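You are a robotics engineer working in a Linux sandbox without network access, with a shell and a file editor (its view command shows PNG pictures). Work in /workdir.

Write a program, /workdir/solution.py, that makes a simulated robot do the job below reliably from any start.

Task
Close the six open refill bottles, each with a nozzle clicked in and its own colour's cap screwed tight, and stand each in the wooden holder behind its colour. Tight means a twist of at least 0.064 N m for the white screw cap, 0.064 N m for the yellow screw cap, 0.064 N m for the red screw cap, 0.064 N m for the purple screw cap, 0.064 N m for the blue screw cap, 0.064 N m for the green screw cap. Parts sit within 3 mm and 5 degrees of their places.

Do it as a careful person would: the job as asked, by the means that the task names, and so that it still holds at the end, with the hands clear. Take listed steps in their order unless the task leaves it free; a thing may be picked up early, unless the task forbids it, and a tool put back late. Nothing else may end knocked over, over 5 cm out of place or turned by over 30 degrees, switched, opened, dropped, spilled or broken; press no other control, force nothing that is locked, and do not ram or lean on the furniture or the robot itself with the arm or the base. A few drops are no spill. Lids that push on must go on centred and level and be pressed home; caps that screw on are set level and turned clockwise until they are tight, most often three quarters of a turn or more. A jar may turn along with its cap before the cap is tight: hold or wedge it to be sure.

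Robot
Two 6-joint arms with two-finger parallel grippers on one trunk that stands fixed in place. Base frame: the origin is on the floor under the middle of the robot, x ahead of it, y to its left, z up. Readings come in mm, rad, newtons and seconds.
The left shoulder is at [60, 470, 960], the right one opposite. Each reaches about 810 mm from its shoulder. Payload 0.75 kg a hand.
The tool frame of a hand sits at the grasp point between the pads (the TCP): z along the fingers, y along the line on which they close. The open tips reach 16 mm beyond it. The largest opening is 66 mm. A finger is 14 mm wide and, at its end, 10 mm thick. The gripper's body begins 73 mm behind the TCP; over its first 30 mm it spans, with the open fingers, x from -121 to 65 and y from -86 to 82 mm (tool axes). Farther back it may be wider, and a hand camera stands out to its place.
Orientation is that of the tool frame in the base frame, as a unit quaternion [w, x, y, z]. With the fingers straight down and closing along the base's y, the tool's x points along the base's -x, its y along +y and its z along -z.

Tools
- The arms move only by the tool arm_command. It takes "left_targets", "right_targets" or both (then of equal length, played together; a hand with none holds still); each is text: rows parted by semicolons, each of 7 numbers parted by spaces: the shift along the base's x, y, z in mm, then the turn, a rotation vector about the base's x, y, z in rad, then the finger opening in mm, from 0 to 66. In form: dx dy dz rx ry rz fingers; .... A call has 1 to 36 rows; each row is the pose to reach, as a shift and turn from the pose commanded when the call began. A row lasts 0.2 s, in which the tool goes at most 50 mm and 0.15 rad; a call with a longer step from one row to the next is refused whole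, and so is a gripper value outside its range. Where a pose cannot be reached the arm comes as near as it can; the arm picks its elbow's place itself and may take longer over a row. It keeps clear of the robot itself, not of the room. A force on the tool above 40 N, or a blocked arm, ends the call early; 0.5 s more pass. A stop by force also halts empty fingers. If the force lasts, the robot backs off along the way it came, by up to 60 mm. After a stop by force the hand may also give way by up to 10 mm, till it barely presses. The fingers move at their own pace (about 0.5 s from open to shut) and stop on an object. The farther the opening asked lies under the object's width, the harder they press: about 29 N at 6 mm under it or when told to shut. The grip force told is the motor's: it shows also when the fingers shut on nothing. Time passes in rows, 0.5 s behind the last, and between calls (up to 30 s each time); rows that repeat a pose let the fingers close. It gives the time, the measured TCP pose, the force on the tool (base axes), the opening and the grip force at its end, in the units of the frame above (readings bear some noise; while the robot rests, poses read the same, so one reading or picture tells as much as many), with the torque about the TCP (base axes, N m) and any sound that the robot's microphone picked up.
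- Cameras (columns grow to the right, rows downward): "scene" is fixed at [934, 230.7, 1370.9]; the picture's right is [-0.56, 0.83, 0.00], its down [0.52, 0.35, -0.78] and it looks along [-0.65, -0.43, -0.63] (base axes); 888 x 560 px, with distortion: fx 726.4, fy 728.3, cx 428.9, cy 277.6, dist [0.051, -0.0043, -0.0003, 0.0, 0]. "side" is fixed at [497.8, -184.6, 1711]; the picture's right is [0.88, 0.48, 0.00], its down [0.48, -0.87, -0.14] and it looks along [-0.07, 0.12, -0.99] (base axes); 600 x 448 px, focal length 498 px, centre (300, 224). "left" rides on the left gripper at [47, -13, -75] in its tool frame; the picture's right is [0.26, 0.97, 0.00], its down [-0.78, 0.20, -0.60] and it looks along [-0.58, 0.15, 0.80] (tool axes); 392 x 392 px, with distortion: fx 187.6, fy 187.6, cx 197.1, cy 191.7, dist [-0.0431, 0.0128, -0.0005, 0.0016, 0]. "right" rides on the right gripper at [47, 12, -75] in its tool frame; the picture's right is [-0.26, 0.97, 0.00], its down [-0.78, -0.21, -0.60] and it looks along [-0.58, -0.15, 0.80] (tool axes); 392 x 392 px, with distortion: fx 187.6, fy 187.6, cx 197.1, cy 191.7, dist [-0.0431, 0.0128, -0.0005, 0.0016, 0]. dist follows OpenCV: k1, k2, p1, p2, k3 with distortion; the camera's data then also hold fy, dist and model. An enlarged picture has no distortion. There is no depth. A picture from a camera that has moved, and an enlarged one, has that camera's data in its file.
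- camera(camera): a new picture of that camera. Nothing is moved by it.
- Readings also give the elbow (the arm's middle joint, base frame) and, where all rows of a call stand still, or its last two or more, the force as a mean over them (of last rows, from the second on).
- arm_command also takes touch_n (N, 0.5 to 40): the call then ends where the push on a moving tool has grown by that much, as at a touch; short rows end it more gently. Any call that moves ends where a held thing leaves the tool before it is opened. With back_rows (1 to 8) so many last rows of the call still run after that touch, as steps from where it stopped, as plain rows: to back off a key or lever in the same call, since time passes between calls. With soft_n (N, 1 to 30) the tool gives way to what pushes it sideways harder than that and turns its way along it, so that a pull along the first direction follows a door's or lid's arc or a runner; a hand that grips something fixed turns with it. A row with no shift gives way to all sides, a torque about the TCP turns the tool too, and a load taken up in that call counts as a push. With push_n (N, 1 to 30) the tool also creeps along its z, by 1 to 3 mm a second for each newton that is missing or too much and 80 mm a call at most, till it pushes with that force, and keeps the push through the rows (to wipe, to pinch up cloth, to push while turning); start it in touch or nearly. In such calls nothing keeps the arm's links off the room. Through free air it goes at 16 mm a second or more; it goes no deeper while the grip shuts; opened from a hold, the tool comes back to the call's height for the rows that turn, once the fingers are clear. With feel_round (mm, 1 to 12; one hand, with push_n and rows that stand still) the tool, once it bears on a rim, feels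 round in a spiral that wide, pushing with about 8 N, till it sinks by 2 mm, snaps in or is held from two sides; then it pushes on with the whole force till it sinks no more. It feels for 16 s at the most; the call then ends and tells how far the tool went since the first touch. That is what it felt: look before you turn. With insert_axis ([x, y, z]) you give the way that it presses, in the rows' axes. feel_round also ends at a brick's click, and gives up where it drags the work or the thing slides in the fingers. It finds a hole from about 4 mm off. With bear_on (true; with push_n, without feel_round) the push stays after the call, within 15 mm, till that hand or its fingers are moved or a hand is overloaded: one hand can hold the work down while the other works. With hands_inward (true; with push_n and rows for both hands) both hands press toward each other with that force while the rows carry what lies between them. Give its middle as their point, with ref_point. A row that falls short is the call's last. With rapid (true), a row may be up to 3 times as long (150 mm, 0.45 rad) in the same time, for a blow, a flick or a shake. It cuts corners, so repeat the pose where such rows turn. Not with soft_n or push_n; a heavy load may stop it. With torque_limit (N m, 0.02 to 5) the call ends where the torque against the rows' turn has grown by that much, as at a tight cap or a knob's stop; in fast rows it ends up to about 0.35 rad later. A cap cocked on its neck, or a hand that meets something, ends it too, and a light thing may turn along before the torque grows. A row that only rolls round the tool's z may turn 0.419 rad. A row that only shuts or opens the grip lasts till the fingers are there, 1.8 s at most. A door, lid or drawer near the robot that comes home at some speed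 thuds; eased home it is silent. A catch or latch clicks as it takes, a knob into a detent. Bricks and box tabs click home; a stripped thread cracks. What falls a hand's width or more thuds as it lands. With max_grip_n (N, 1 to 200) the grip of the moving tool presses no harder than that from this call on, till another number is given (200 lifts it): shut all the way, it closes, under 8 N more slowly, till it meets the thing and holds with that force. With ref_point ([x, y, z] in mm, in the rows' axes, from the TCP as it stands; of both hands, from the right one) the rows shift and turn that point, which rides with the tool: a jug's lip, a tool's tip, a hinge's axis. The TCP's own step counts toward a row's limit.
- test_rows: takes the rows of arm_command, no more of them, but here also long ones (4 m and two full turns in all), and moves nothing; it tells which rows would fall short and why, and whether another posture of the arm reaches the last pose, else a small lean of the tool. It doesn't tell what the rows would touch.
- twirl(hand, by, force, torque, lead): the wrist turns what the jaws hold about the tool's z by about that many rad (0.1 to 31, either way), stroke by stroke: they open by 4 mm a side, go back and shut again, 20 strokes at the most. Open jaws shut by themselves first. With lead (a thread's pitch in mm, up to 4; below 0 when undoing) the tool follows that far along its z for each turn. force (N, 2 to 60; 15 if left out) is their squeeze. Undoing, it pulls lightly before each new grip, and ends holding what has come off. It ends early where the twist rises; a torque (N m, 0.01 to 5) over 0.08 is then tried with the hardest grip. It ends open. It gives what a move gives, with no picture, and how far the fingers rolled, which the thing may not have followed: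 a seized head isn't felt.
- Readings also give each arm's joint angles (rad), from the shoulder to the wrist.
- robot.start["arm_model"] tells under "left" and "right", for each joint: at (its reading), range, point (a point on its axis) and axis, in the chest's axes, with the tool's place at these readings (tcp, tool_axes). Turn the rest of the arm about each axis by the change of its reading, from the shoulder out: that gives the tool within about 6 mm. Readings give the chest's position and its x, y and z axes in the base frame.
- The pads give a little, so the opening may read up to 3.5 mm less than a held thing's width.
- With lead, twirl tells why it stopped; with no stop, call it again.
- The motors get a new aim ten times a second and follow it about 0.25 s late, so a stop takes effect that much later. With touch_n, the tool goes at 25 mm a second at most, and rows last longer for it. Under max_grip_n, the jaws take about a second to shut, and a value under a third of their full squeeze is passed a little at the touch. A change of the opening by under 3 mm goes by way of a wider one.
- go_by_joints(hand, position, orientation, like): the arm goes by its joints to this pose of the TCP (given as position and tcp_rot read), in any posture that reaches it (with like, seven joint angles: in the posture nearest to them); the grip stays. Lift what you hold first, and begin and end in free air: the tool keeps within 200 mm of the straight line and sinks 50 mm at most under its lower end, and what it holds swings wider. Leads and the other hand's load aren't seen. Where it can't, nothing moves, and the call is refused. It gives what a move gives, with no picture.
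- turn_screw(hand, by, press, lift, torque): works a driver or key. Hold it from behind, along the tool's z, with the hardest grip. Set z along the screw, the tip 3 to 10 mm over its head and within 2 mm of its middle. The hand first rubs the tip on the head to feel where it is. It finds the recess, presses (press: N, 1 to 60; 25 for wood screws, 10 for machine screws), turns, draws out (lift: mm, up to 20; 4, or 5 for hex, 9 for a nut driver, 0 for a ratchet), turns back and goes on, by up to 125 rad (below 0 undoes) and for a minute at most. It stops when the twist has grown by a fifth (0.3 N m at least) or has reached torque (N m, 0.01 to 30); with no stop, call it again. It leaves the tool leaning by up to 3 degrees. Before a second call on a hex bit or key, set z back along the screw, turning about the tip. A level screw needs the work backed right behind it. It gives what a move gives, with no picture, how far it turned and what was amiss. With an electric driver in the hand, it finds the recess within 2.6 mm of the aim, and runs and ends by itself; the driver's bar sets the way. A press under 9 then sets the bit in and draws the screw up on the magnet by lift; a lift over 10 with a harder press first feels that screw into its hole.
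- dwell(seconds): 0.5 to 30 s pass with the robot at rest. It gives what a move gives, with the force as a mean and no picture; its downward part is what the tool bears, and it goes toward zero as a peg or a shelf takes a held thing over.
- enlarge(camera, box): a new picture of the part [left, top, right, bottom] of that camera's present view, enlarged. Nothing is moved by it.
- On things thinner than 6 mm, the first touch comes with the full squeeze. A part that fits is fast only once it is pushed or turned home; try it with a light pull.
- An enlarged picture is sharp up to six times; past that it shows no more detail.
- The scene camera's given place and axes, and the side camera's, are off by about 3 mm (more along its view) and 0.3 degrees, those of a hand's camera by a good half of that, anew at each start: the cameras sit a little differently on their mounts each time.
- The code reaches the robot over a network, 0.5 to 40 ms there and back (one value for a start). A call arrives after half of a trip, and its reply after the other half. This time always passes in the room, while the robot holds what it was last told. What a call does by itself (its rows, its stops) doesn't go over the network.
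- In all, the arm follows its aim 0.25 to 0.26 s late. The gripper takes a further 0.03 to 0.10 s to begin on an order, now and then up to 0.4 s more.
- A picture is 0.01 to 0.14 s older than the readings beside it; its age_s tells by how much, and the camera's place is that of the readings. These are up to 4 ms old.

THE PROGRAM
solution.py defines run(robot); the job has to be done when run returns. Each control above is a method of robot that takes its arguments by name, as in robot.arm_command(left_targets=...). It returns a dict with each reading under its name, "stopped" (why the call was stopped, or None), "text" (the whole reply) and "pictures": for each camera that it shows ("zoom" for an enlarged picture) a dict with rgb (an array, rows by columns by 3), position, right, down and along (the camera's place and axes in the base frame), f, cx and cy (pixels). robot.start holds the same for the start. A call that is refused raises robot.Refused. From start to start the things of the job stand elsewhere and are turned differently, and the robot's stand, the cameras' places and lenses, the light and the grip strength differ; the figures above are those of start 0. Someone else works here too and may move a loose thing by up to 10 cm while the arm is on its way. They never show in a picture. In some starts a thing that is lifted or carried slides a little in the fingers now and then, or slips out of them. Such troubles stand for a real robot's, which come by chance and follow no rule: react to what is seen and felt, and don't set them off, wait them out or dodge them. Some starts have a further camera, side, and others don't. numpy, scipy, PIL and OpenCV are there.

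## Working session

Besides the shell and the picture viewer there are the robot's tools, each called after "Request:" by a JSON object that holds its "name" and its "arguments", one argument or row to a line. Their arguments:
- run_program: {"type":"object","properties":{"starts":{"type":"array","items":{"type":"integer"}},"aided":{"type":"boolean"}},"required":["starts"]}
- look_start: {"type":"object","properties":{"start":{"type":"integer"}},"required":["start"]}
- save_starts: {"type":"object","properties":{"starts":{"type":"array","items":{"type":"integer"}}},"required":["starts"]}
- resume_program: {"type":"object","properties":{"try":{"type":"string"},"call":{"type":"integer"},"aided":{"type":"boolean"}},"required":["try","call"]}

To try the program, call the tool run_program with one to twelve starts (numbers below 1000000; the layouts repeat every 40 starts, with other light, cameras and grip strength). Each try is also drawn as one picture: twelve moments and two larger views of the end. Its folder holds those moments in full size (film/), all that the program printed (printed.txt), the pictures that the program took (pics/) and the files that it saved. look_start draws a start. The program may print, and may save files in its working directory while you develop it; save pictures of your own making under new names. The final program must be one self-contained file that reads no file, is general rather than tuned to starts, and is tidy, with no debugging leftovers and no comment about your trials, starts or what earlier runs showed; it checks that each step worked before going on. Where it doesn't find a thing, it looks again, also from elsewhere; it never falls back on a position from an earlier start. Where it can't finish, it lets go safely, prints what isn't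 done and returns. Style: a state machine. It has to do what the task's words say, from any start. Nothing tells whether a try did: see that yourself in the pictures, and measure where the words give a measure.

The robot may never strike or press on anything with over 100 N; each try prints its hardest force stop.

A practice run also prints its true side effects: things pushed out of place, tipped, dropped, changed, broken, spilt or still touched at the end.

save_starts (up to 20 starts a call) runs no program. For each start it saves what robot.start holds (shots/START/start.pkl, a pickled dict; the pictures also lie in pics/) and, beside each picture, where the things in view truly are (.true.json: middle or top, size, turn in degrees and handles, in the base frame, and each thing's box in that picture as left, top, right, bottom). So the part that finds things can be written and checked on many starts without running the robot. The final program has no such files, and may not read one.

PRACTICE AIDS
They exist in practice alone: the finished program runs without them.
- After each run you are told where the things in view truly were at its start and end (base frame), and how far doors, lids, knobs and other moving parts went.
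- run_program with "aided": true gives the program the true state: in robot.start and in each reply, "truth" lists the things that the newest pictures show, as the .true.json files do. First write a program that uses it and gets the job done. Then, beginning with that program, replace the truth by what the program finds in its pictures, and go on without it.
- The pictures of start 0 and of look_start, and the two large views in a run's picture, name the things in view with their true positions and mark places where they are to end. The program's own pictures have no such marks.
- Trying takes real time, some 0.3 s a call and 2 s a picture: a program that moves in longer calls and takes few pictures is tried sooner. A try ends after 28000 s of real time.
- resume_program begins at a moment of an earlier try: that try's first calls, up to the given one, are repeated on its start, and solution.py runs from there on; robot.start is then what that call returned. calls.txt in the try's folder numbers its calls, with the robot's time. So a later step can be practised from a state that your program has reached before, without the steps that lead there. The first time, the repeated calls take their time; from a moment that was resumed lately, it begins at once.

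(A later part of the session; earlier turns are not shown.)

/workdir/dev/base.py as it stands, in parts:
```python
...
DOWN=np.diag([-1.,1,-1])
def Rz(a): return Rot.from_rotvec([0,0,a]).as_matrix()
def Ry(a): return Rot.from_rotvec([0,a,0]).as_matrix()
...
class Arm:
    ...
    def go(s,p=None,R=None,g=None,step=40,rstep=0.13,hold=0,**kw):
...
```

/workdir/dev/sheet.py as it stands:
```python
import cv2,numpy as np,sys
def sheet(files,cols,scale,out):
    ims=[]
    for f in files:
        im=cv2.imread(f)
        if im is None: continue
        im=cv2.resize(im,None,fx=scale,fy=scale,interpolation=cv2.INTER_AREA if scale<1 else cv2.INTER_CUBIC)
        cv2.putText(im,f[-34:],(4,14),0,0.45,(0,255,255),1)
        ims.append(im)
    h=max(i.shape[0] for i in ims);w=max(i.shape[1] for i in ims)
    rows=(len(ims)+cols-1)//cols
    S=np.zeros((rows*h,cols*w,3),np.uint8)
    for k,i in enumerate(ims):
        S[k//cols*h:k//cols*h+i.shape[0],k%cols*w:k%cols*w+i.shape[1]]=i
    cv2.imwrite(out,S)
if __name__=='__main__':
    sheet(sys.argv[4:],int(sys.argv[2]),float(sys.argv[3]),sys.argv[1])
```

Request:
{"name": "run_program", "arguments": {
  "starts": [0]
}}

```text
start 0: the program crashed; ended at 2 s after 2 calls; force stops 0; side effects: none; picture: runs/004_start0/film.png
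truly, at the start (base frame, mm): wooden bottle holder middle [582.0, -60.0, 762.0], turned -92.0 degrees; white refill bottle middle [497.0, -163.0, 785.0], turned -93.0 degrees; yellow refill bottle middle [502.0, 71.0, 785.0], turned -84.0 degrees; red refill bottle middle [476.0, -318.0, 785.0], turned 101.0 degrees; purple refill bottle middle [496.0, -60.0, 785.0], turned -61.0 degrees; blue refill bottle middle [498.0, -242.0, 785.0], turned -79.0 degrees; green refill bottle middle [513.0, -115.0, 785.0], turned -66.0 degrees; dropper nozzle middle [553.0, -274.0, 770.0], turned -90.0 degrees; white screw cap middle [409.0, -42.0, 770.0], turned -102.0 degrees; dropper nozzle middle [553.0, -308.0, 770.0], turned -90.0 degrees; yellow screw cap middle [451.0, -249.0, 770.0], turned -81.0 degrees; dropper nozzle middle [553.0, -342.0, 770.0], turned -90.0 degrees; red screw cap middle [497.0, 5.0, 770.0], turned -166.0 degrees; dropper nozzle middle [587.0, -274.0, 770.0], turned -90.0 degrees; purple screw cap middle [401.0, -325.0, 770.0], turned -96.0 degrees; dropper nozzle middle [587.0, -308.0, 770.0], turned -90.0 degrees
truly, at the end (base frame, mm): wooden bottle holder middle [582.0, -60.0, 762.0], turned -92.0 degrees; white refill bottle middle [497.0, -163.0, 785.0], turned -93.0 degrees; yellow refill bottle middle [502.0, 71.0, 785.0], turned -84.0 degrees; red refill bottle middle [476.0, -318.0, 785.0], turned 101.0 degrees; purple refill bottle middle [496.0, -60.0, 785.0], turned -61.0 degrees; blue refill bottle middle [498.0, -242.0, 785.0], turned -79.0 degrees; green refill bottle middle [513.0, -115.0, 785.0], turned -66.0 degrees; dropper nozzle middle [553.0, -274.0, 770.0], turned -90.0 degrees; white screw cap middle [409.0, -42.0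, 770.0], turned -102.0 degrees; dropper nozzle middle [553.0, -308.0, 770.0], turned -90.0 degrees; yellow screw cap middle [451.0, -249.0, 770.0], turned -81.0 degrees; dropper nozzle middle [553.0, -342.0, 770.0], turned -90.0 degrees; red screw cap middle [497.0, 5.0, 770.0], turned -166.0 degrees; dropper nozzle middle [587.0, -274.0, 770.0], turned -90.0 degrees; purple screw cap middle [401.0, -325.0, 770.0], turned -96.0 degrees; dropper nozzle middle [587.0, -308.0, 770.0], turned -90.0 degrees
right t 2.2 cmd [ 520. -290.  900.] err [-6.8 -1.7  0. ] rerr [-0.11  0.57 -0.23] f [-3.2 -1.  -0.8] m [-0.05  0.06  0.03] w 66.0 0.1 stop None real 1.9 []
clock: 2.2
left_position: [277.1, 80.4, 1050.9]
left_tcp_rot: [-0.005, 0.002, 1.0, 0.008]
left_force: [-0.9, 0.0, -0.3]
left_moment: [-0.07, -0.05, 0.05]
left_grip_width: 66.2
left_grasp_force: 0.1
left_joint angles: [1.061, 0.319, 0.0, 1.169, 0.002, 1.67, 1.058]
left_elbow: [131.5, 340.0, 1228.2]
right_position: [513.2, -291.7, 900.0]
right_tcp_rot: [-0.005, 0.002, 1.0, -0.001]
right_force: [-3.2, -1.0, -0.8]
right_moment: [-0.05, 0.06, 0.03]
right_grip_width: 66.0
right_grasp_force: 0.1
right_joint angles: [0.374, 0.529, 0.0, 1.344, 0.002, 1.279, 0.377]
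right_elbow: [249.6, -397.2, 1190.4]
right joints allow a turn about the tool's z of: [2.618, -3.316]
chest position: [0.1, -0.2, 959.9]
chest axes: [[1.0, 0.0, 0.0], [0.0, 1.0, 0.0], [0.0, 0.0, 1.0]]
0.8967006206512451
taken dict_keys(['stopped', 'text', 'taken', 'pictures'])
Traceback (most recent call last):
  File "solution.py", line 6, in run
    t=time.time(); r=robot.camera(camera='right'); print(time.time()-t); print(r['text'],r.keys()); print(len(r.get('truth')))
                                                                                                          ~~~^^^^^^^^^^^^^^^^
TypeError: object of type 'NoneType' has no len()
```

Request:
{"name": "run_program", "arguments": {
  "starts": [0],
  "aided": true
}}

```text
start 0: the program ran to its end; ended at 32 s after 48 calls; force stops 0; side effects: none; picture: runs/005_start0/film.png
truly, at the start (base frame, mm): wooden bottle holder middle [582.0, -60.0, 762.0], turned -92.0 degrees; white refill bottle middle [497.0, -163.0, 785.0], turned -93.0 degrees; yellow refill bottle middle [502.0, 71.0, 785.0], turned -84.0 degrees; red refill bottle middle [476.0, -318.0, 785.0], turned 101.0 degrees; purple refill bottle middle [496.0, -60.0, 785.0], turned -61.0 degrees; blue refill bottle middle [498.0, -242.0, 785.0], turned -79.0 degrees; green refill bottle middle [513.0, -115.0, 785.0], turned -66.0 degrees; dropper nozzle middle [553.0, -274.0, 770.0], turned -90.0 degrees; white screw cap middle [409.0, -42.0, 770.0], turned -102.0 degrees; dropper nozzle middle [553.0, -308.0, 770.0], turned -90.0 degrees; yellow screw cap middle [451.0, -249.0, 770.0], turned -81.0 degrees; dropper nozzle middle [553.0, -342.0, 770.0], turned -90.0 degrees; red screw cap middle [497.0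, 5.0, 770.0], turned -166.0 degrees; dropper nozzle middle [587.0, -274.0, 770.0], turned -90.0 degrees; purple screw cap middle [401.0, -325.0, 770.0], turned -96.0 degrees; dropper nozzle middle [587.0, -308.0, 770.0], turned -90.0 degrees
truly, at the end (base frame, mm): wooden bottle holder middle [582.0, -60.0, 762.0], turned -92.0 degrees; white refill bottle middle [497.0, -163.0, 785.0], turned -93.0 degrees; yellow refill bottle middle [502.0, 71.0, 785.0], turned -84.0 degrees; red refill bottle middle [476.0, -318.0, 785.0], turned 101.0 degrees; purple refill bottle middle [496.0, -60.0, 785.0], turned -61.0 degrees; blue refill bottle middle [498.0, -242.0, 785.0], turned -79.0 degrees; green refill bottle middle [513.0, -115.0, 785.0], turned -66.0 degrees; dropper nozzle middle [553.0, -274.0, 770.0], turned -90.0 degrees; white screw cap middle [409.0, -42.0, 770.0], turned -102.0 degrees; dropper nozzle middle [553.0, -308.0, 770.0], turned -90.0 degrees; yellow screw cap middle [451.0, -249.0, 770.0], turned -81.0 degrees; dropper nozzle middle [553.0, -342.0, 770.0], turned -90.0 degrees; red screw cap middle [497.0, 5.0, 770.0], turned -166.0 degrees; dropper nozzle middle [587.0, -274.0, 770.0], turned -90.0 degrees; purple screw cap middle [401.0, -325.0, 770.0], turned -96.0 degrees; dropper nozzle middle [587.0, -308.0, 770.0], turned -90.0 degrees
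 at its end (1 is at the shoulder); short by 421.0 mm and 0.0 rad; no clear posture reaches the last pose from here)', 'truth': [{'name': 'wooden bottle holder', 'centre': [582.0, -60.0, 762.0], 'size': [276.0, 54.0, 24.0], 'yaw': -92.0, 'tilt': 0, 'foot_top_z': [750.0, 774.0]}, {'name': 'white refill bottle', 'centre': [497.0, -163.0, 785.0], 'size': [28.0, 28.0, 70.0], 'yaw': -93.0, 'tilt': 0, 'foot_top_z': [750.0, 820.0]}, {'name': 'yellow refill bottle', 'centre': [502.0, 71.0, 785.0], 'size': [28.0, 28.0, 70.0], 'yaw': -84.0, 'tilt': 0, 'foot_top_z': [750.0, 820.0]}, {'name': 'red refill bottle', 'centre': [476.0, -318.0, 785.0], 'size': [28.0, 28.0, 70.0], 'yaw': 101.0, 'tilt': 0, 'foot_top_z': [750.0, 820.0]}, {'name': 'purple refill bottle', 'centre': [496.0, -60.0, 785.0], 'size': [28.0, 28.0, 70.0], 'yaw': -61.0, 'tilt': 0, 'foot_top_z': [750.0, 820.0]}, {'name': 'blue refill bottle', 'centre': [498.0, -242.0, 785.0], 'size': [28.0, 28.0, 70.0], 'yaw': -79.0, 'tilt': 0, 'foot_top_z': [750.0, 820.0]}, {'name': 'green refill bottle', 'centre': [513.0, -115.0, 785.0], 'size': [28.0, 28.0, 70.0], 'yaw': -66.0, 'tilt': 0, 'foot_top_z': [750.0, 820.0]}, {'name': 'dropper nozzle', 'centre': [553.0, -274.0, 770.0], 'size': [15.0, 15.0, 31.0], 'yaw': -90.0, 'tilt': 0, 'foot_top_z': [755.0, 786.0]}, {'name': 'white screw cap', 'centre': [409.0, -42.0, 770.0], 'size': [25.0, 25.0, 40.0], 'yaw': -102.0, 'tilt': 0, 'foot_top_z': [750.0, 790.0]}, {'name': 'dropper nozzle', 'centre': [553.0, -308.0, 770.0], 'size': [15.0, 15.0, 31.0], 'yaw': -90.0, 'tilt': 0, 'foot_top_z': [755.0, 786.0]}, {'name': 'yellow screw cap', 'centre': [451.0, -249.0, 770.0], 'size': [25.0, 25.0, 40.0], 'yaw': -81.0, 'tilt': 0, 'foot_top_z': [750.0, 790.0]}, {'name': 'dropper nozzle', 'centre': [553.0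, -342.0, 770.0], 'size': [15.0, 15.0, 31.0], 'yaw': -90.0, 'tilt': 0, 'foot_top_z': [755.0, 786.0]}, {'name': 'red screw cap', 'centre': [497.0, 5.0, 770.0], 'size': [25.0, 25.0, 40.0], 'yaw': -166.0, 'tilt': 0, 'foot_top_z': [750.0, 790.0]}, {'name': 'dropper nozzle', 'centre': [587.0, -274.0, 770.0], 'size': [15.0, 15.0, 31.0], 'yaw': -90.0, 'tilt': 0, 'foot_top_z': [755.0, 786.0]}, {'name': 'purple screw cap', 'centre': [401.0, -325.0, 770.0], 'size': [25.0, 25.0, 40.0], 'yaw': -96.0, 'tilt': 0, 'foot_top_z': [750.0, 790.0]}, {'name': 'dropper nozzle', 'centre': [587.0, -308.0, 770.0], 'size': [15.0, 15.0, 31.0], 'yaw': -90.0, 'tilt': 0, 'foot_top_z': [755.0, 786.0]}], 'pictures': {}}
```

```bash
cd /workdir; grep -E '^right t|times|position.: ' runs/005_start0/printed.txt | cut -c1-220; ls runs/005_start0/pics; python3 dev/sheet.py view/a.jpg 3 1.4 runs/005_start0/pics/00[2-9]_right.png runs/005_start0/pics/00[34]_zoom.png
```

```text
right t 2.2 cmd [ 520. -290.  900.] err [-6.4 -1.9 -0.1] rerr [ 0.    0.46 -0.23] f [-3.2 -1.  -0.8] m [-0.06  0.06  0.03] w 66.0 0.1 stop None real 1.8 []
1.92 times; it has an f, cx and cy of its own
{'position': array([ 467.4, -280.1,  975.7]), 'right': array([ 0.26,  0.97, -0.  ]), 'down': array([ 0.78, -0.21,  0.59]), 'along': array([ 0.57, -0.15, -0.81]), 'f': 359.3, 'cx': 190.8, 'cy': 179.1, 'age_s': 0.029, 'rgb
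0.97 times; it has an f, cx and cy of its own
{'position': array([ 467.4, -280.1,  975.7]), 'right': array([ 0.26,  0.97, -0.  ]), 'down': array([ 0.78, -0.21,  0.59]), 'along': array([ 0.57, -0.15, -0.81]), 'f': 181.2, 'cx': 198.2, 'cy': 191.3, 'age_s': 0.039, 'rgb
right t 4.7 cmd [ 553. -274.  830.] err [-5.8 -3.4 -0.5] rerr [ 0.23  0.57 -0.11] f [-4.5 -1.4 -0.8] m [-0.07  0.06  0.02] w 66.0 0.0 stop None real 0.7 []
right t 5.8 cmd [ 553. -274.  830.] err [-4.5 -2.1 -0.4] rerr [ 0.34  0.23 -0.23] f [-4.3 -2.2  0.3] m [ 0.05 -0.04 -0.01] w 0.2 22.3 stop None real 0.8 []
right t 6.6 cmd [ 553. -273.  830.] err [-3.8 -2.4 -0.7] rerr [ 0.34  0.23 -0.23] f [-4.6 -1.1 -0.2] m [ 0.02 -0.05 -0.02] w 0.2 22.3 stop None real 0.7 []
right t 7.3 cmd [ 553. -272.  830.] err [-3.8 -3.4 -0.7] rerr [ 0.34  0.23 -0.23] f [-4.1 -1.4  0.7] m [ 0.03 -0.03 -0.01] w 0.2 22.8 stop None real 0.6 []
right t 8.0 cmd [ 553. -271.  830.] err [-3.7 -3.1 -0.7] rerr [ 0.34  0.23 -0.23] f [-4.2 -1.9  0. ] m [ 0.04 -0.03  0.  ] w 0.2 22.7 stop None real 0.5 []
right t 8.7 cmd [ 553. -270.  830.] err [-3.8 -3.1 -0.6] rerr [ 0.34  0.23 -0.23] f [-3.4 -1.9  0.2] m [ 0.06 -0.02  0.01] w 0.2 23.1 stop None real 0.5 []
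right t 9.4 cmd [ 553. -269.  830.] err [-4.3 -3.  -0.6] rerr [ 0.34  0.23 -0.23] f [-3.5 -1.7  0.6] m [ 0.04 -0.03 -0.01] w 0.2 23.2 stop None real 0.6 []
right t 10.2 cmd [ 553. -268.  830.] err [-4.1 -2.7 -0.8] rerr [ 0.34  0.23 -0.23] f [-3.5 -1.8 -0.6] m [ 0.04 -0.02 -0.01] w 0.2 22.8 stop None real 0.5 []
right t 10.9 cmd [ 553. -269.  830.] err [-4.2 -1.8 -0.7] rerr [ 0.34  0.34 -0.23] f [-3.1 -1.4  0.3] m [ 0.05 -0.06 -0.04] w 0.2 22.2 stop None real 0.7 []
right t 11.6 cmd [ 553. -270.  830.] err [-4.2 -0.7 -0.7] rerr [ 0.34  0.34 -0.23] f [-1.1 -0.3 -0.8] m [ 0.01 -0.02 -0.06] w 0.2 23.5 stop None real 1.4 []
right t 12.3 cmd [ 553. -271.  830.] err [-4.2  0.3 -0.7] rerr [ 0.34  0.34 -0.23] f [-0.9 -0.3  0.1] m [ 0.    0.04 -0.01] w 0.2 23.0 stop None real 0.6 []
right t 13.1 cmd [ 553. -272.  830.] err [-3.5  0.3 -0.7] rerr [ 0.34  0.23 -0.34] f [0.4 0.2 1.1] m [-0.01  0.03  0.  ] w 0.2 22.9 stop None real 0.5 []
right t 13.8 cmd [ 553. -273.  830.] err [-3.3  0.4 -0.9] rerr [ 0.34  0.23 -0.34] f [ 0.2 -0.4  0.7] m [-0.01  0.1  -0.02] w 0.2 22.4 stop None real 0.5 []
right t 14.5 cmd [ 553. -274.  830.] err [-2.8  0.6 -1. ] rerr [ 0.34  0.23 -0.34] f [ 0.3 -0.3  0. ] m [ 0.    0.   -0.02] w 0.2 23.2 stop None real 0.6 []
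right t 15.2 cmd [ 554. -274.  830.] err [-3.6  0.1 -1. ] rerr [ 0.34  0.23 -0.34] f [-2.5 -1.2  0.3] m [ 0.02 -0.06 -0.05] w 0.2 21.9 stop None real 0.5 []
right t 15.9 cmd [ 555. -274.  830.] err [-4.2  0.2 -0.9] rerr [ 0.34  0.23 -0.34] f [-4.6 -1.1  0.1] m [ 0.03 -0.09 -0.04] w 0.2 22.4 stop None real 0.5 []
right t 16.7 cmd [ 556. -274.  830.] err [-5.   0.2 -1. ] rerr [ 0.34  0.23 -0.34] f [-4.3 -1.3  0.9] m [ 0.04 -0.03 -0.02] w 0.2 23.3 stop None real 1.4 []
right t 17.4 cmd [ 557. -274.  830.] err [-4.5  0.2 -0.4] rerr [ 0.34  0.23 -0.34] f [-3.8 -1.6 -0.2] m [ 0.04 -0.07  0.03] w 0.2 22.5 stop None real 0.5 []
right t 18.1 cmd [ 558. -274.  830.] err [-4.7  0.4 -1.1] rerr [ 0.34  0.23 -0.34] f [-4.  -2.2  0.5] m [ 0.06 -0.05 -0.05] w 0.2 22.9 stop None real 0.5 []
right t 18.8 cmd [ 559. -274.  830.] err [-4.7  0.3 -1.2] rerr [ 0.23  0.34 -0.23] f [-3.7 -1.6  0.5] m [ 0.03 -0.06  0.  ] w 0.2 22.2 stop None real 0.6 []
right t 19.6 cmd [ 558. -274.  830.] err [-3.7  0.3 -1.3] rerr [ 0.23  0.23 -0.23] f [-2.7 -1.4 -0.5] m [ 0.01 -0.05  0.01] w 0.2 22.8 stop None real 0.5 []
right t 20.3 cmd [ 557. -274.  830.] err [-2.8  0.2 -1.4] rerr [ 0.23  0.34 -0.23] f [ 0.   0.4 -0.7] m [-0.01  0.08  0.02] w 0.2 22.9 stop None real 0.5 []
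right t 21.0 cmd [ 556. -274.  830.] err [-2.7 -0.1 -2.6] rerr [ 0.23  0.46 -0.23] f [ 1.8 -0.1  0.5] m [-0.01  0.06  0.  ] w 0.2 23.1 stop None real 0.5 []
right t 21.7 cmd [ 555. -274.  830.] err [-3.7 -1.  -5.3] rerr [ 0.11  0.57 -0.34] f [ 2.8  1.4 -0.6] m [-0.04  0.06  0.01] w 0.2 22.5 stop None real 1.3 []
right t 22.4 cmd [ 554. -274.  830.] err [-4.3 -1.6 -7.1] rerr [ 0.    0.8  -0.34] f [ 3.2  1.8 -0.5] m [-0.01  0.08 -0.01] w 0.2 22.7 stop None real 0.5 []
right t 23.2 cmd [ 553. -274.  830.] err [-4.3 -2.  -8.4] rerr [ 0.    1.03 -0.34] f [ 3.2  1.5 -0.3] m [-0.01  0.08 -0.01] w 0.2 22.2 stop None real 0.5 []
right t 23.9 cmd [ 553. -274.  831.] err [-4.5 -2.1 -9.6] rerr [-0.11  1.03 -0.34] f [ 3.1  1.  -1.7] m [0.   0.03 0.02] w 0.2 23.1 stop None real 0.5 []
right t 24.6 cmd [ 553. -274.  832.] err [ -4.5  -2.  -10.5] rerr [-0.11  1.03 -0.23] f [0.7 1.8 0. ] m [ 0.02 -0.01  0.01] w 0.2 22.5 stop None real 0.7 []
right t 25.3 cmd [ 553. -274.  833.] err [ -4.9  -2.4 -11.3] rerr [-0.11  1.15 -0.23] f [ 0.8 -0.4 -2.4] m [ 0.07 -0.07  0.04] w 0.2 22.9 stop None real 0.5 []
right t 26.1 cmd [ 553. -274.  834.] err [ -5.2  -2.5 -12.2] rerr [-0.11  1.15 -0.23] f [ 2.1  0.6 -1.9] m [ 0.05 -0.05 -0.01] w 0.2 22.3 stop None real 0.5 []
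right t 26.8 cmd [ 553. -274.  835.] err [ -5.6  -2.5 -13.3] rerr [-0.23  1.26 -0.23] f [ 2.1  0.9 -1. ] m [ 0.07 -0.06 -0.03] w 0.2 23.0 stop None real 1.3 []
right t 27.5 cmd [ 553. -274.  836.] err [ -5.6  -2.5 -14.1] rerr [-0.23  1.26 -0.23] f [ 2.1  0.9 -0.8] m [ 0.02 -0.07 -0.01] w 0.2 22.8 stop None real 0.5 []
right t 28.2 cmd [ 553. -274.  835.] err [ -5.6  -2.5 -12.9] rerr [-0.23  1.26 -0.23] f [ 2.   0.5 -1. ] m [ 0.05 -0.07  0.01] w 0.2 22.9 stop None real 0.5 []
right t 28.9 cmd [ 553. -274.  834.] err [ -5.3  -2.2 -11.6] rerr [-0.23  1.15 -0.23] f [ 1.6 -0.4 -0.9] m [ 0.04 -0.05  0.01] w 0.2 22.8 stop None real 0.5 []
right t 29.7 cmd [ 553. -274.  833.] err [ -5.3  -2.2 -10.4] rerr [-0.23  1.15 -0.23] f [ 1.3  0.8 -1.5] m [-0.01 -0.01  0.01] w 0.2 23.3 stop None real 0.5 []
right t 30.4 cmd [ 553. -274.  832.] err [-5.2 -2.2 -9.2] rerr [-0.23  1.15 -0.23] f [1.  0.4 0.1] m [ 0.    0.09 -0.01] w 0.2 22.5 stop None real 0.5 []
right t 31.1 cmd [ 553. -274.  831.] err [-4.9 -2.  -8.1] rerr [-0.11  1.15 -0.23] f [1.4 0.5 0.2] m [-0.04  0.08  0.05] w 0.2 23.3 stop None real 0.6 []
right t 31.8 cmd [ 553. -274.  830.] err [-4.6 -2.1 -6.9] rerr [-0.11  1.03 -0.23] f [-0.7  1.2 -0.6] m [-0.01  0.08  0.02] w 0.2 22.8 stop None real 1.3 []
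000_left.json
000_left.png
000_right.json
000_right.png
000_scene.json
000_scene.png
000_side.json
000_side.png
002_right.json
002_right.png
003_zoom.json
003_zoom.png
004_zoom.json
004_zoom.png
007_right.json
007_right.png
008_zoom.json
008_zoom.png
011_right.json
011_right.png
054_scene.json
054_scene.png
```

View /workdir/view/a.jpg

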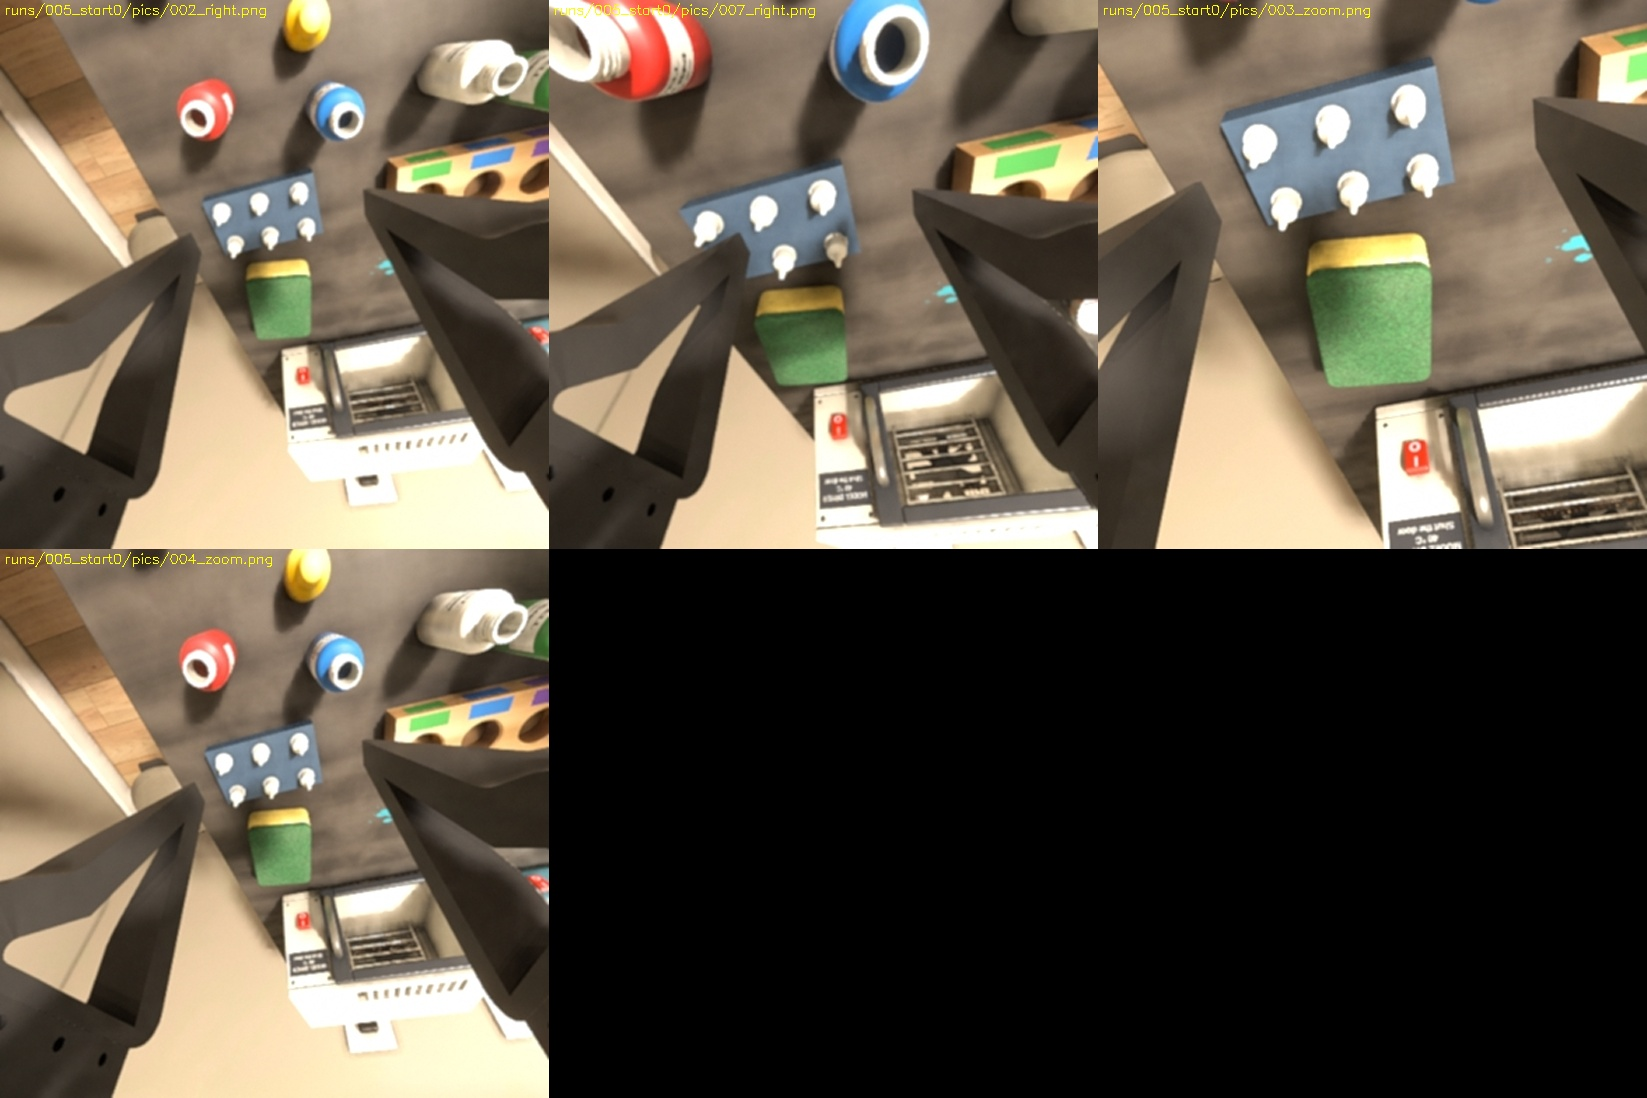

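```bash
cd /workdir; cat >> dev/base.py <<'E'

import pickle
class Log:
    """Wraps the robot; keeps every call and reply."""
    def __init__(s,robot): s._r=robot; s.start=robot.start; s.Refused=robot.Refused; s.calls=[('start',{},s._strip(robot.start))]
    def _strip(s,r):
        d={k:v for k,v in r.items() if k!='pictures'}
        d['pictures']={c:dict(p) for c,p in r.get('pictures',{}).items()}
        return d
    def __getattr__(s,n):
        f=getattr(s._r,n)
        def g(**kw):
            r=f(**kw); s.calls.append((n,kw,s._strip(r))); return r
        return g
    def note(s,**kw): s.calls.append(('note',kw,{}))
    def save(s): pickle.dump(s.calls,open('log.pkl','wb'))
def project(pic,P):
    P=np.atleast_2d(P)-pic['position']
    x=P@pic['right'];y=P@pic['down'];z=P@pic['along']
    u,v=x/z,y/z
    if 'dist' in pic:
        k1,k2,p1,p2,k3=pic['dist'];r2=u*u+v*v;f=1+k1*r2+k2*r2**2+k3*r2**3
        u,v=u*f+2*p1*u*v+p2*(r2+2*u*u),v*f+p1*(r2+2*v*v)+2*p2*u*v
    return np.c_[pic['cx']+pic['f']*u,pic['cy']+pic.get('fy',pic['f'])*v]
def zoom(robot,cam,pic,P,rad):
    c=project(pic,P)[0]; d=(np.array(P)-pic['position'])@pic['along']; h=pic['f']*rad/d
    H,W=pic['rgb'].shape[:2]
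    b=[max(0,c[0]-h),max(0,c[1]-h),min(W,c[0]+h),min(H,c[1]+h)]
    return robot.enlarge(camera=cam,box=[int(round(v)) for v in b])['pictures']['zoom']
def look(az,tilt,flip=0):
    """tool leaning by tilt from straight down toward azimuth az"""
    return Rz(az)@Ry(-tilt)@DOWN@Rz(flip)
E
cat > solution.py <<'E'
import sys; sys.path.insert(0,'/workdir/dev')
from base import *
def run(robot):
    robot=Log(robot)
    try: main(robot)
    finally: robot.save()
def main(robot):
    R=Arm(robot,'right');L=Arm(robot,'left')
    sc=robot.start['pictures']['scene']
    L.go([300,330,1050])
    # gripper portraits: tool axes set against the scene camera's axes
    P=np.array([500,-150,1000.])
    v=P-sc['position']; az=np.arctan2(v[1],v[0]); el=np.arcsin(-v[2]/np.linalg.norm(v))
    R.go([450,-200,1000],DOWN)
    for a in (0,np.pi/2,np.pi*0.9):
        R.go([470,-150,930],Rz(az+np.pi)@DOWN@Rz(-a+np.pi/2*0))
        zoom(robot,'scene',sc,R.p+[0,0,70],110)
        zoom(robot,'side',robot.start['pictures']['side'],R.p+[0,0,70],130)
    R.go([470,-150,930],DOWN)
    R.go([520,-250,1000],look(0.45,np.pi/2))
    zoom(robot,'side',robot.start['pictures']['side'],R.p-R.R[:,2]*70,130)
    R.go(R=look(0.45,np.pi/2,np.pi/2))
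    zoom(robot,'side',robot.start['pictures']['side'],R.p-R.R[:,2]*70,130)
    R.go(g=20)
    zoom(robot,'side',robot.start['pictures']['side'],R.p-R.R[:,2]*30,60)
    R.go(R=look(0.45,np.pi/2))
    zoom(robot,'side',robot.start['pictures']['side'],R.p-R.R[:,2]*30,60)
    R.go([450,-250,1000],DOWN,g=66)
    sys.stdout.flush()
    rng=np.random.default_rng(0)
    for i in range(40):
        for A,sg in ((R,-1),(L,1)):
            if i%5==0:
                a=rng.uniform(0.1,0.8); r=rng.uniform(400,580); t=rng.uniform(0,0.8)
                A.go([60+(r+150*t)*np.cos(a)*1,sg*(470-(r)*np.sin(a)*0.85),rng.uniform(900,1000)],look(-sg*a,t,rng.uniform(-1,1)))
            else:
                A.go(A.cp+rng.normal(0,6,3),Rot.from_rotvec(rng.normal(0,0.02,3)).as_matrix()@A.cR)
            robot.note(side=A.side,cp=A.cp,cR=A.cR)
E
```

```text
(no output)
```

Request:
{"name": "run_program", "arguments": {
  "starts": [0],
  "aided": true
}}

```text
start 0: the program ran to its end; ended at 101 s after 101 calls; force stops 0; side effects: none; picture: runs/006_start0/film.png
truly, at the start (base frame, mm): wooden bottle holder middle [582.0, -60.0, 762.0], turned -92.0 degrees; white refill bottle middle [497.0, -163.0, 785.0], turned -93.0 degrees; yellow refill bottle middle [502.0, 71.0, 785.0], turned -84.0 degrees; red refill bottle middle [476.0, -318.0, 785.0], turned 101.0 degrees; purple refill bottle middle [496.0, -60.0, 785.0], turned -61.0 degrees; blue refill bottle middle [498.0, -242.0, 785.0], turned -79.0 degrees; green refill bottle middle [513.0, -115.0, 785.0], turned -66.0 degrees; dropper nozzle middle [553.0, -274.0, 770.0], turned -90.0 degrees; white screw cap middle [409.0, -42.0, 770.0], turned -102.0 degrees; dropper nozzle middle [553.0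, -308.0, 770.0], turned -90.0 degrees; yellow screw cap middle [451.0, -249.0, 770.0], turned -81.0 degrees; dropper nozzle middle [553.0, -342.0, 770.0], turned -90.0 degrees; red screw cap middle [497.0, 5.0, 770.0], turned -166.0 degrees; dropper nozzle middle [587.0, -274.0, 770.0], turned -90.0 degrees; purple screw cap middle [401.0, -325.0, 770.0], turned -96.0 degrees; dropper nozzle middle [587.0, -308.0, 770.0], turned -90.0 degrees
truly, at the end (base frame, mm): wooden bottle holder middle [582.0, -60.0, 762.0], turned -92.0 degrees; white refill bottle middle [497.0, -163.0, 785.0], turned -93.0 degrees; yellow refill bottle middle [502.0, 71.0, 785.0], turned -84.0 degrees; red refill bottle middle [476.0, -318.0, 785.0], turned 101.0 degrees; purple refill bottle middle [496.0, -60.0, 785.0], turned -61.0 degrees; blue refill bottle middle [498.0, -242.0, 785.0], turned -79.0 degrees; green refill bottle middle [513.0, -115.0, 785.0], turned -66.0 degrees; dropper nozzle middle [553.0, -274.0, 770.0], turned -90.0 degrees; white screw cap middle [409.0, -42.0, 770.0], turned -102.0 degrees; dropper nozzle middle [553.0, -308.0, 770.0], turned -90.0 degrees; yellow screw cap middle [451.0, -249.0, 770.0], turned -81.0 degrees; dropper nozzle middle [553.0, -342.0, 770.0], turned -90.0 degrees; red screw cap middle [497.0, 5.0, 770.0], turned -166.0 degrees; dropper nozzle middle [587.0, -274.0, 770.0], turned -90.0 degrees; purple screw cap middle [401.0, -325.0, 770.0], turned -96.0 degrees; dropper nozzle middle [587.0, -308.0, 770.0], turned -90.0 degrees
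 []
left t 89.3 cmd [511.67 267.11 909.37] err [-3.67 -0.21 -3.87] rerr [-0.27  0.56 -0.17] f [ 1.1 -0.9  0.6] m [ 0.01  0.06 -0.01] w 66.2 0.1 stop None real 0.7 []
right t 90.1 cmd [ 559.52 -195.4   915.27] err [-14.52 123.1  -26.27] rerr [  54.52  -23.22 -127.16] f [ 4.3  3.5 -0.4] m [ 0.02  0.04 -0.01] w 66.1 0.1 stop None real 1.9 []
left t 90.8 cmd [505.64 269.31 914.14] err [-2.14 -1.01 -7.84] rerr [ 0.15  0.6  -0.1 ] f [ 4.  -1.9  0.5] m [ 0.07  0.06 -0.03] w 66.2 0.0 stop None real 0.8 []
right t 91.5 cmd [ 562.71 -194.86  924.84] err [-15.11 123.56 -20.24] rerr [  54.88  -25.59 -126.91] f [-3.1 -4.1  0.4] m [ 0.09 -0.03  0.04] w 66.1 0.1 stop None real 0.8 []
left t 92.3 cmd [503.47 272.81 905.5 ] err [-2.47  0.39 -7.4 ] rerr [-0.01  0.94 -0.1 ] f [ 3.6 -1.5 -1.2] m [0.03 0.08 0.02] w 66.2 0.0 stop None real 0.7 []
right t 94.0 cmd [ 514.08 -138.06  988.85] err [-12.08 122.86 -31.85] rerr [ 97.13  23.81 -98.95] f [ 2.8  3.8 -1.3] m [ 0.    0.03 -0.07] w 66.1 0.0 stop None real 1.7 []
left t 95.1 cmd [550.7  325.91 977.75] err [-4.2   3.99 -0.35] rerr [-0.38 -0.03  0.09] f [-4.   0.9 -0.6] m [ 0.01 -0.07 -0.01] w 66.2 0.1 stop None real 1.2 []
right t 95.8 cmd [ 511.44 -133.44  994.94] err [-11.94 123.54 -33.64] rerr [ 99.13  26.15 -95.88] f [ 2.3  4.6 -1.3] m [-0.02  0.   -0.1 ] w 66.1 0.0 stop None real 1.8 []
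left t 96.5 cmd [557.2  324.12 990.4 ] err [-3.7   2.98 -1.9 ] rerr [-0.3   0.51 -0.08] f [-2.7  1.3 -2.2] m [-0.01  0.01  0.  ] w 66.2 0.1 stop None real 0.8 []
right t 97.3 cmd [ 517.9  -139.06 1006.65] err [-13.2  123.56 -35.65] rerr [ 96.99  25.44 -97.85] f [ 0.   2.6 -0.6] m [-0.03  0.   -0.07] w 66.1 0.1 stop None real 0.8 []
left t 98.0 cmd [556.28 330.6  981.41] err [-0.98 -0.    2.49] rerr [-0.91  0.12 -0.04] f [ 1.6 -1.1  1.3] m [0.01 0.06 0.01] w 66.2 0.1 stop None real 0.9 []
right t 98.7 cmd [ 522.4  -132.7  1011.27] err [-14.8  122.9  -38.07] rerr [ 93.55  31.23 -99.1 ] f [ 0.   0.8 -2.5] m [-0.05 -0.03 -0.04] w 66.1 0.0 stop None real 0.8 []
left t 99.5 cmd [553.04 331.24 984.78] err [ 0.76  0.16 -2.58] rerr [-0.73  0.04 -0.17] f [2.8 0.5 0.3] m [-0.03 -0.02 -0.03] w 66.2 0.1 stop None real 0.8 []
right t 100.2 cmd [ 527.46 -133.31 1009.17] err [-14.16 124.31 -32.47] rerr [ 95.06  32.56 -98.  ] f [ 2.5  2.7 -1.4] m [ 0.    0.   -0.06] w 66.1 0.0 stop None real 0.9 []
left t 100.9 cmd [552.53 335.96 977.  ] err [-0.73  1.04 -9.2 ] rerr [ 0.07  1.3  -0.24] f [ 5.4 -1.4  1.2] m [0.01 0.07 0.  ] w 66.2 0.1 stop None real 1.9 []
```

```bash
cd /workdir; head -16 runs/006_start0/printed.txt | cut -c1-150; python3 - <<'E'
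import pickle
C=pickle.load(open('runs/006_start0/log.pkl','rb'))
seen=0
for n,kw,r in C:
    if n=='arm_command':
        ls=[l for l in r['text'].split('\n') if not l.startswith(('left_','right_','clock','chest'))]
        if any('joints allow' not in l for l in ls) and seen<4: print(r['clock'],ls); seen+=1
E
python3 dev/sheet.py view/a.jpg 3 0.7 runs/006_start0/pics/*zoom.png
```

```text
left t 2.0 cmd [ 300.  330. 1050.] err [-1.1 -2.2  2.8] rerr [-0.23  0.34  0.  ] f [ 1.8 -1.7  2. ] m [0.06 0.08 0.  ] w 66.2 0.0 stop None real 2.2 [
right t 3.3 cmd [ 450. -200. 1000.] err [-4.5 -2.4 -1. ] rerr [-0.11  0.46 -0.34] f [-1.5 -2.3 -0.5] m [-0.07  0.09 -0.01] w 66.0 0.1 stop None real 1
right t 5.0 cmd [ 470. -150.  930.] err [-2.6 -2.5 -0.7] rerr [ 0.32  1.1  -0.4 ] f [-2.8 -2.3 -0.5] m [-0.03  0.04 -0.01] w 66.0 0.2 stop None real 1
right t 8.2 cmd [ 470. -150.  930.] err [-1.6 -2.3 -1.1] rerr [-0.59  2.03 -0.54] f [-2.9 -1.8  0.2] m [ 0.04 -0.08  0.01] w 66.0 0.1 stop None real 3
right t 10.8 cmd [ 470. -150.  930.] err [-1.  -2.7 -1.6] rerr [-1.9   1.25 -0.64] f [-3.8 -2.8 -0.6] m [ 0.04 -0.02  0.04] w 66.0 0.1 stop None real 
right t 11.9 cmd [ 470. -150.  930.] err [-0.9 -0.6 -1.9] rerr [  -1.68   -1.84 -146.63] f [1.4 0.3 0.1] m [-0.04  0.03  0.  ] w 66.0 0.1 stop None re
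right t 15.2 cmd [ 520. -250. 1000.] err [-2.   4.5  3.6] rerr [132.55  61.36  -1.89] f [ 1.  -0.3  0.9] m [-0.02  0.02 -0.03] w 66.0 0.1 stop None re
right t 16.5 cmd [ 520. -250. 1000.] err [-2.3  4.6  0. ] rerr [72.13 34.91 -2.51] f [0.5 1.1 0. ] m [ 0.05 -0.04 -0.03] w 66.0 0.1 stop None real 1.7
right t 17.5 cmd [ 520. -250. 1000.] err [-2.3  4.4 -0.1] rerr [72.28 35.   -2.55] f [0.1 1.3 0.9] m [-0.02  0.05 -0.01] w 20.2 0.1 stop None real 1.0
right t 20.4 cmd [ 520. -250. 1000.] err [-2.5  5.9  2.8] rerr [86.37 38.62 -0.37] f [2.  0.9 1. ] m [-0.05  0.05  0.06] w 20.2 0.1 stop None real 3.6
right t 22.4 cmd [ 450. -250. 1000.] err [ 38.6   3.9 -12.5] rerr [ 51.28 -32.55 -74.4 ] f [ 1.2 -0.9 -1.2] m [ 0.03 -0.03  0.09] w 66.1 0.1 stop None
right t 23.5 cmd [ 447.58 -272.05  901.65] err [39.92  6.35  1.95] rerr [ 52.38 -35.43 -73.86] f [0.5 0.1 1.4] m [0.02 0.04 0.03] w 66.1 0.0 stop None
left t 26.6 cmd [501.1  178.5  954.36] err [-5.7   2.   -2.46] rerr [ 0.71  2.04 -0.67] f [-2.4  0.9 -0.2] m [ 0.07  0.05 -0.01] w 66.2 0.0 stop None 
right t 27.4 cmd [ 443.84 -271.81  887.7 ] err [41.66  5.01  1.8 ] rerr [ 53.37 -37.   -72.14] f [-0.2 -0.9 -0.1] m [0.03 0.06 0.02] w 66.1 0.1 stop N
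left t 28.1 cmd [497.83 176.6  956.83] err [-3.13  2.1  -5.73] rerr [ 0.24  2.23 -0.7 ] f [-2.2  0.2 -1.8] m [-0.08 -0.09  0.01] w 66.2 0.1 stop None 
right t 28.8 cmd [ 439.85 -269.7   893.12] err [40.45  4.9  -5.32] rerr [ 53.04 -37.4  -71.76] f [ 2.5  0.6 -0.8] m [-0.04  0.04  0.02] w 66.1 0.0 sto
11.9 ['right hand out of reach, approached as far as the arm can: row 2 (row 2: joint 6 at its end (1 is at the shoulder); short by 1.0 mm and 0.07 rad)', "right joints allow a turn about the tool's z of: [6.109, 0.0]"]
16.5 ['right hand out of reach, approached as far as the arm can: row 4 (row 4: joint 4 at its end (1 is at the shoulder); short by 3.0 mm and 0.07 rad)', "right joints allow a turn about the tool's z of: [3.142, -2.793]"]
20.4 ['right hand out of reach, approached as far as the arm can: row 12 (row 12: joint 4 at its end (1 is at the shoulder); short by 2.0 mm and 0.122 rad)', "right joints allow a turn about the tool's z of: [4.538, -1.396]"]
22.4 ['right hand out of reach, approached as far as the arm can: row 6 (row 6: joint 6 at its end (1 is at the shoulder); short by 5.0 mm and 0.14 rad)', "right joints allow a turn about the tool's z of: [6.109, 0.0]"]
```

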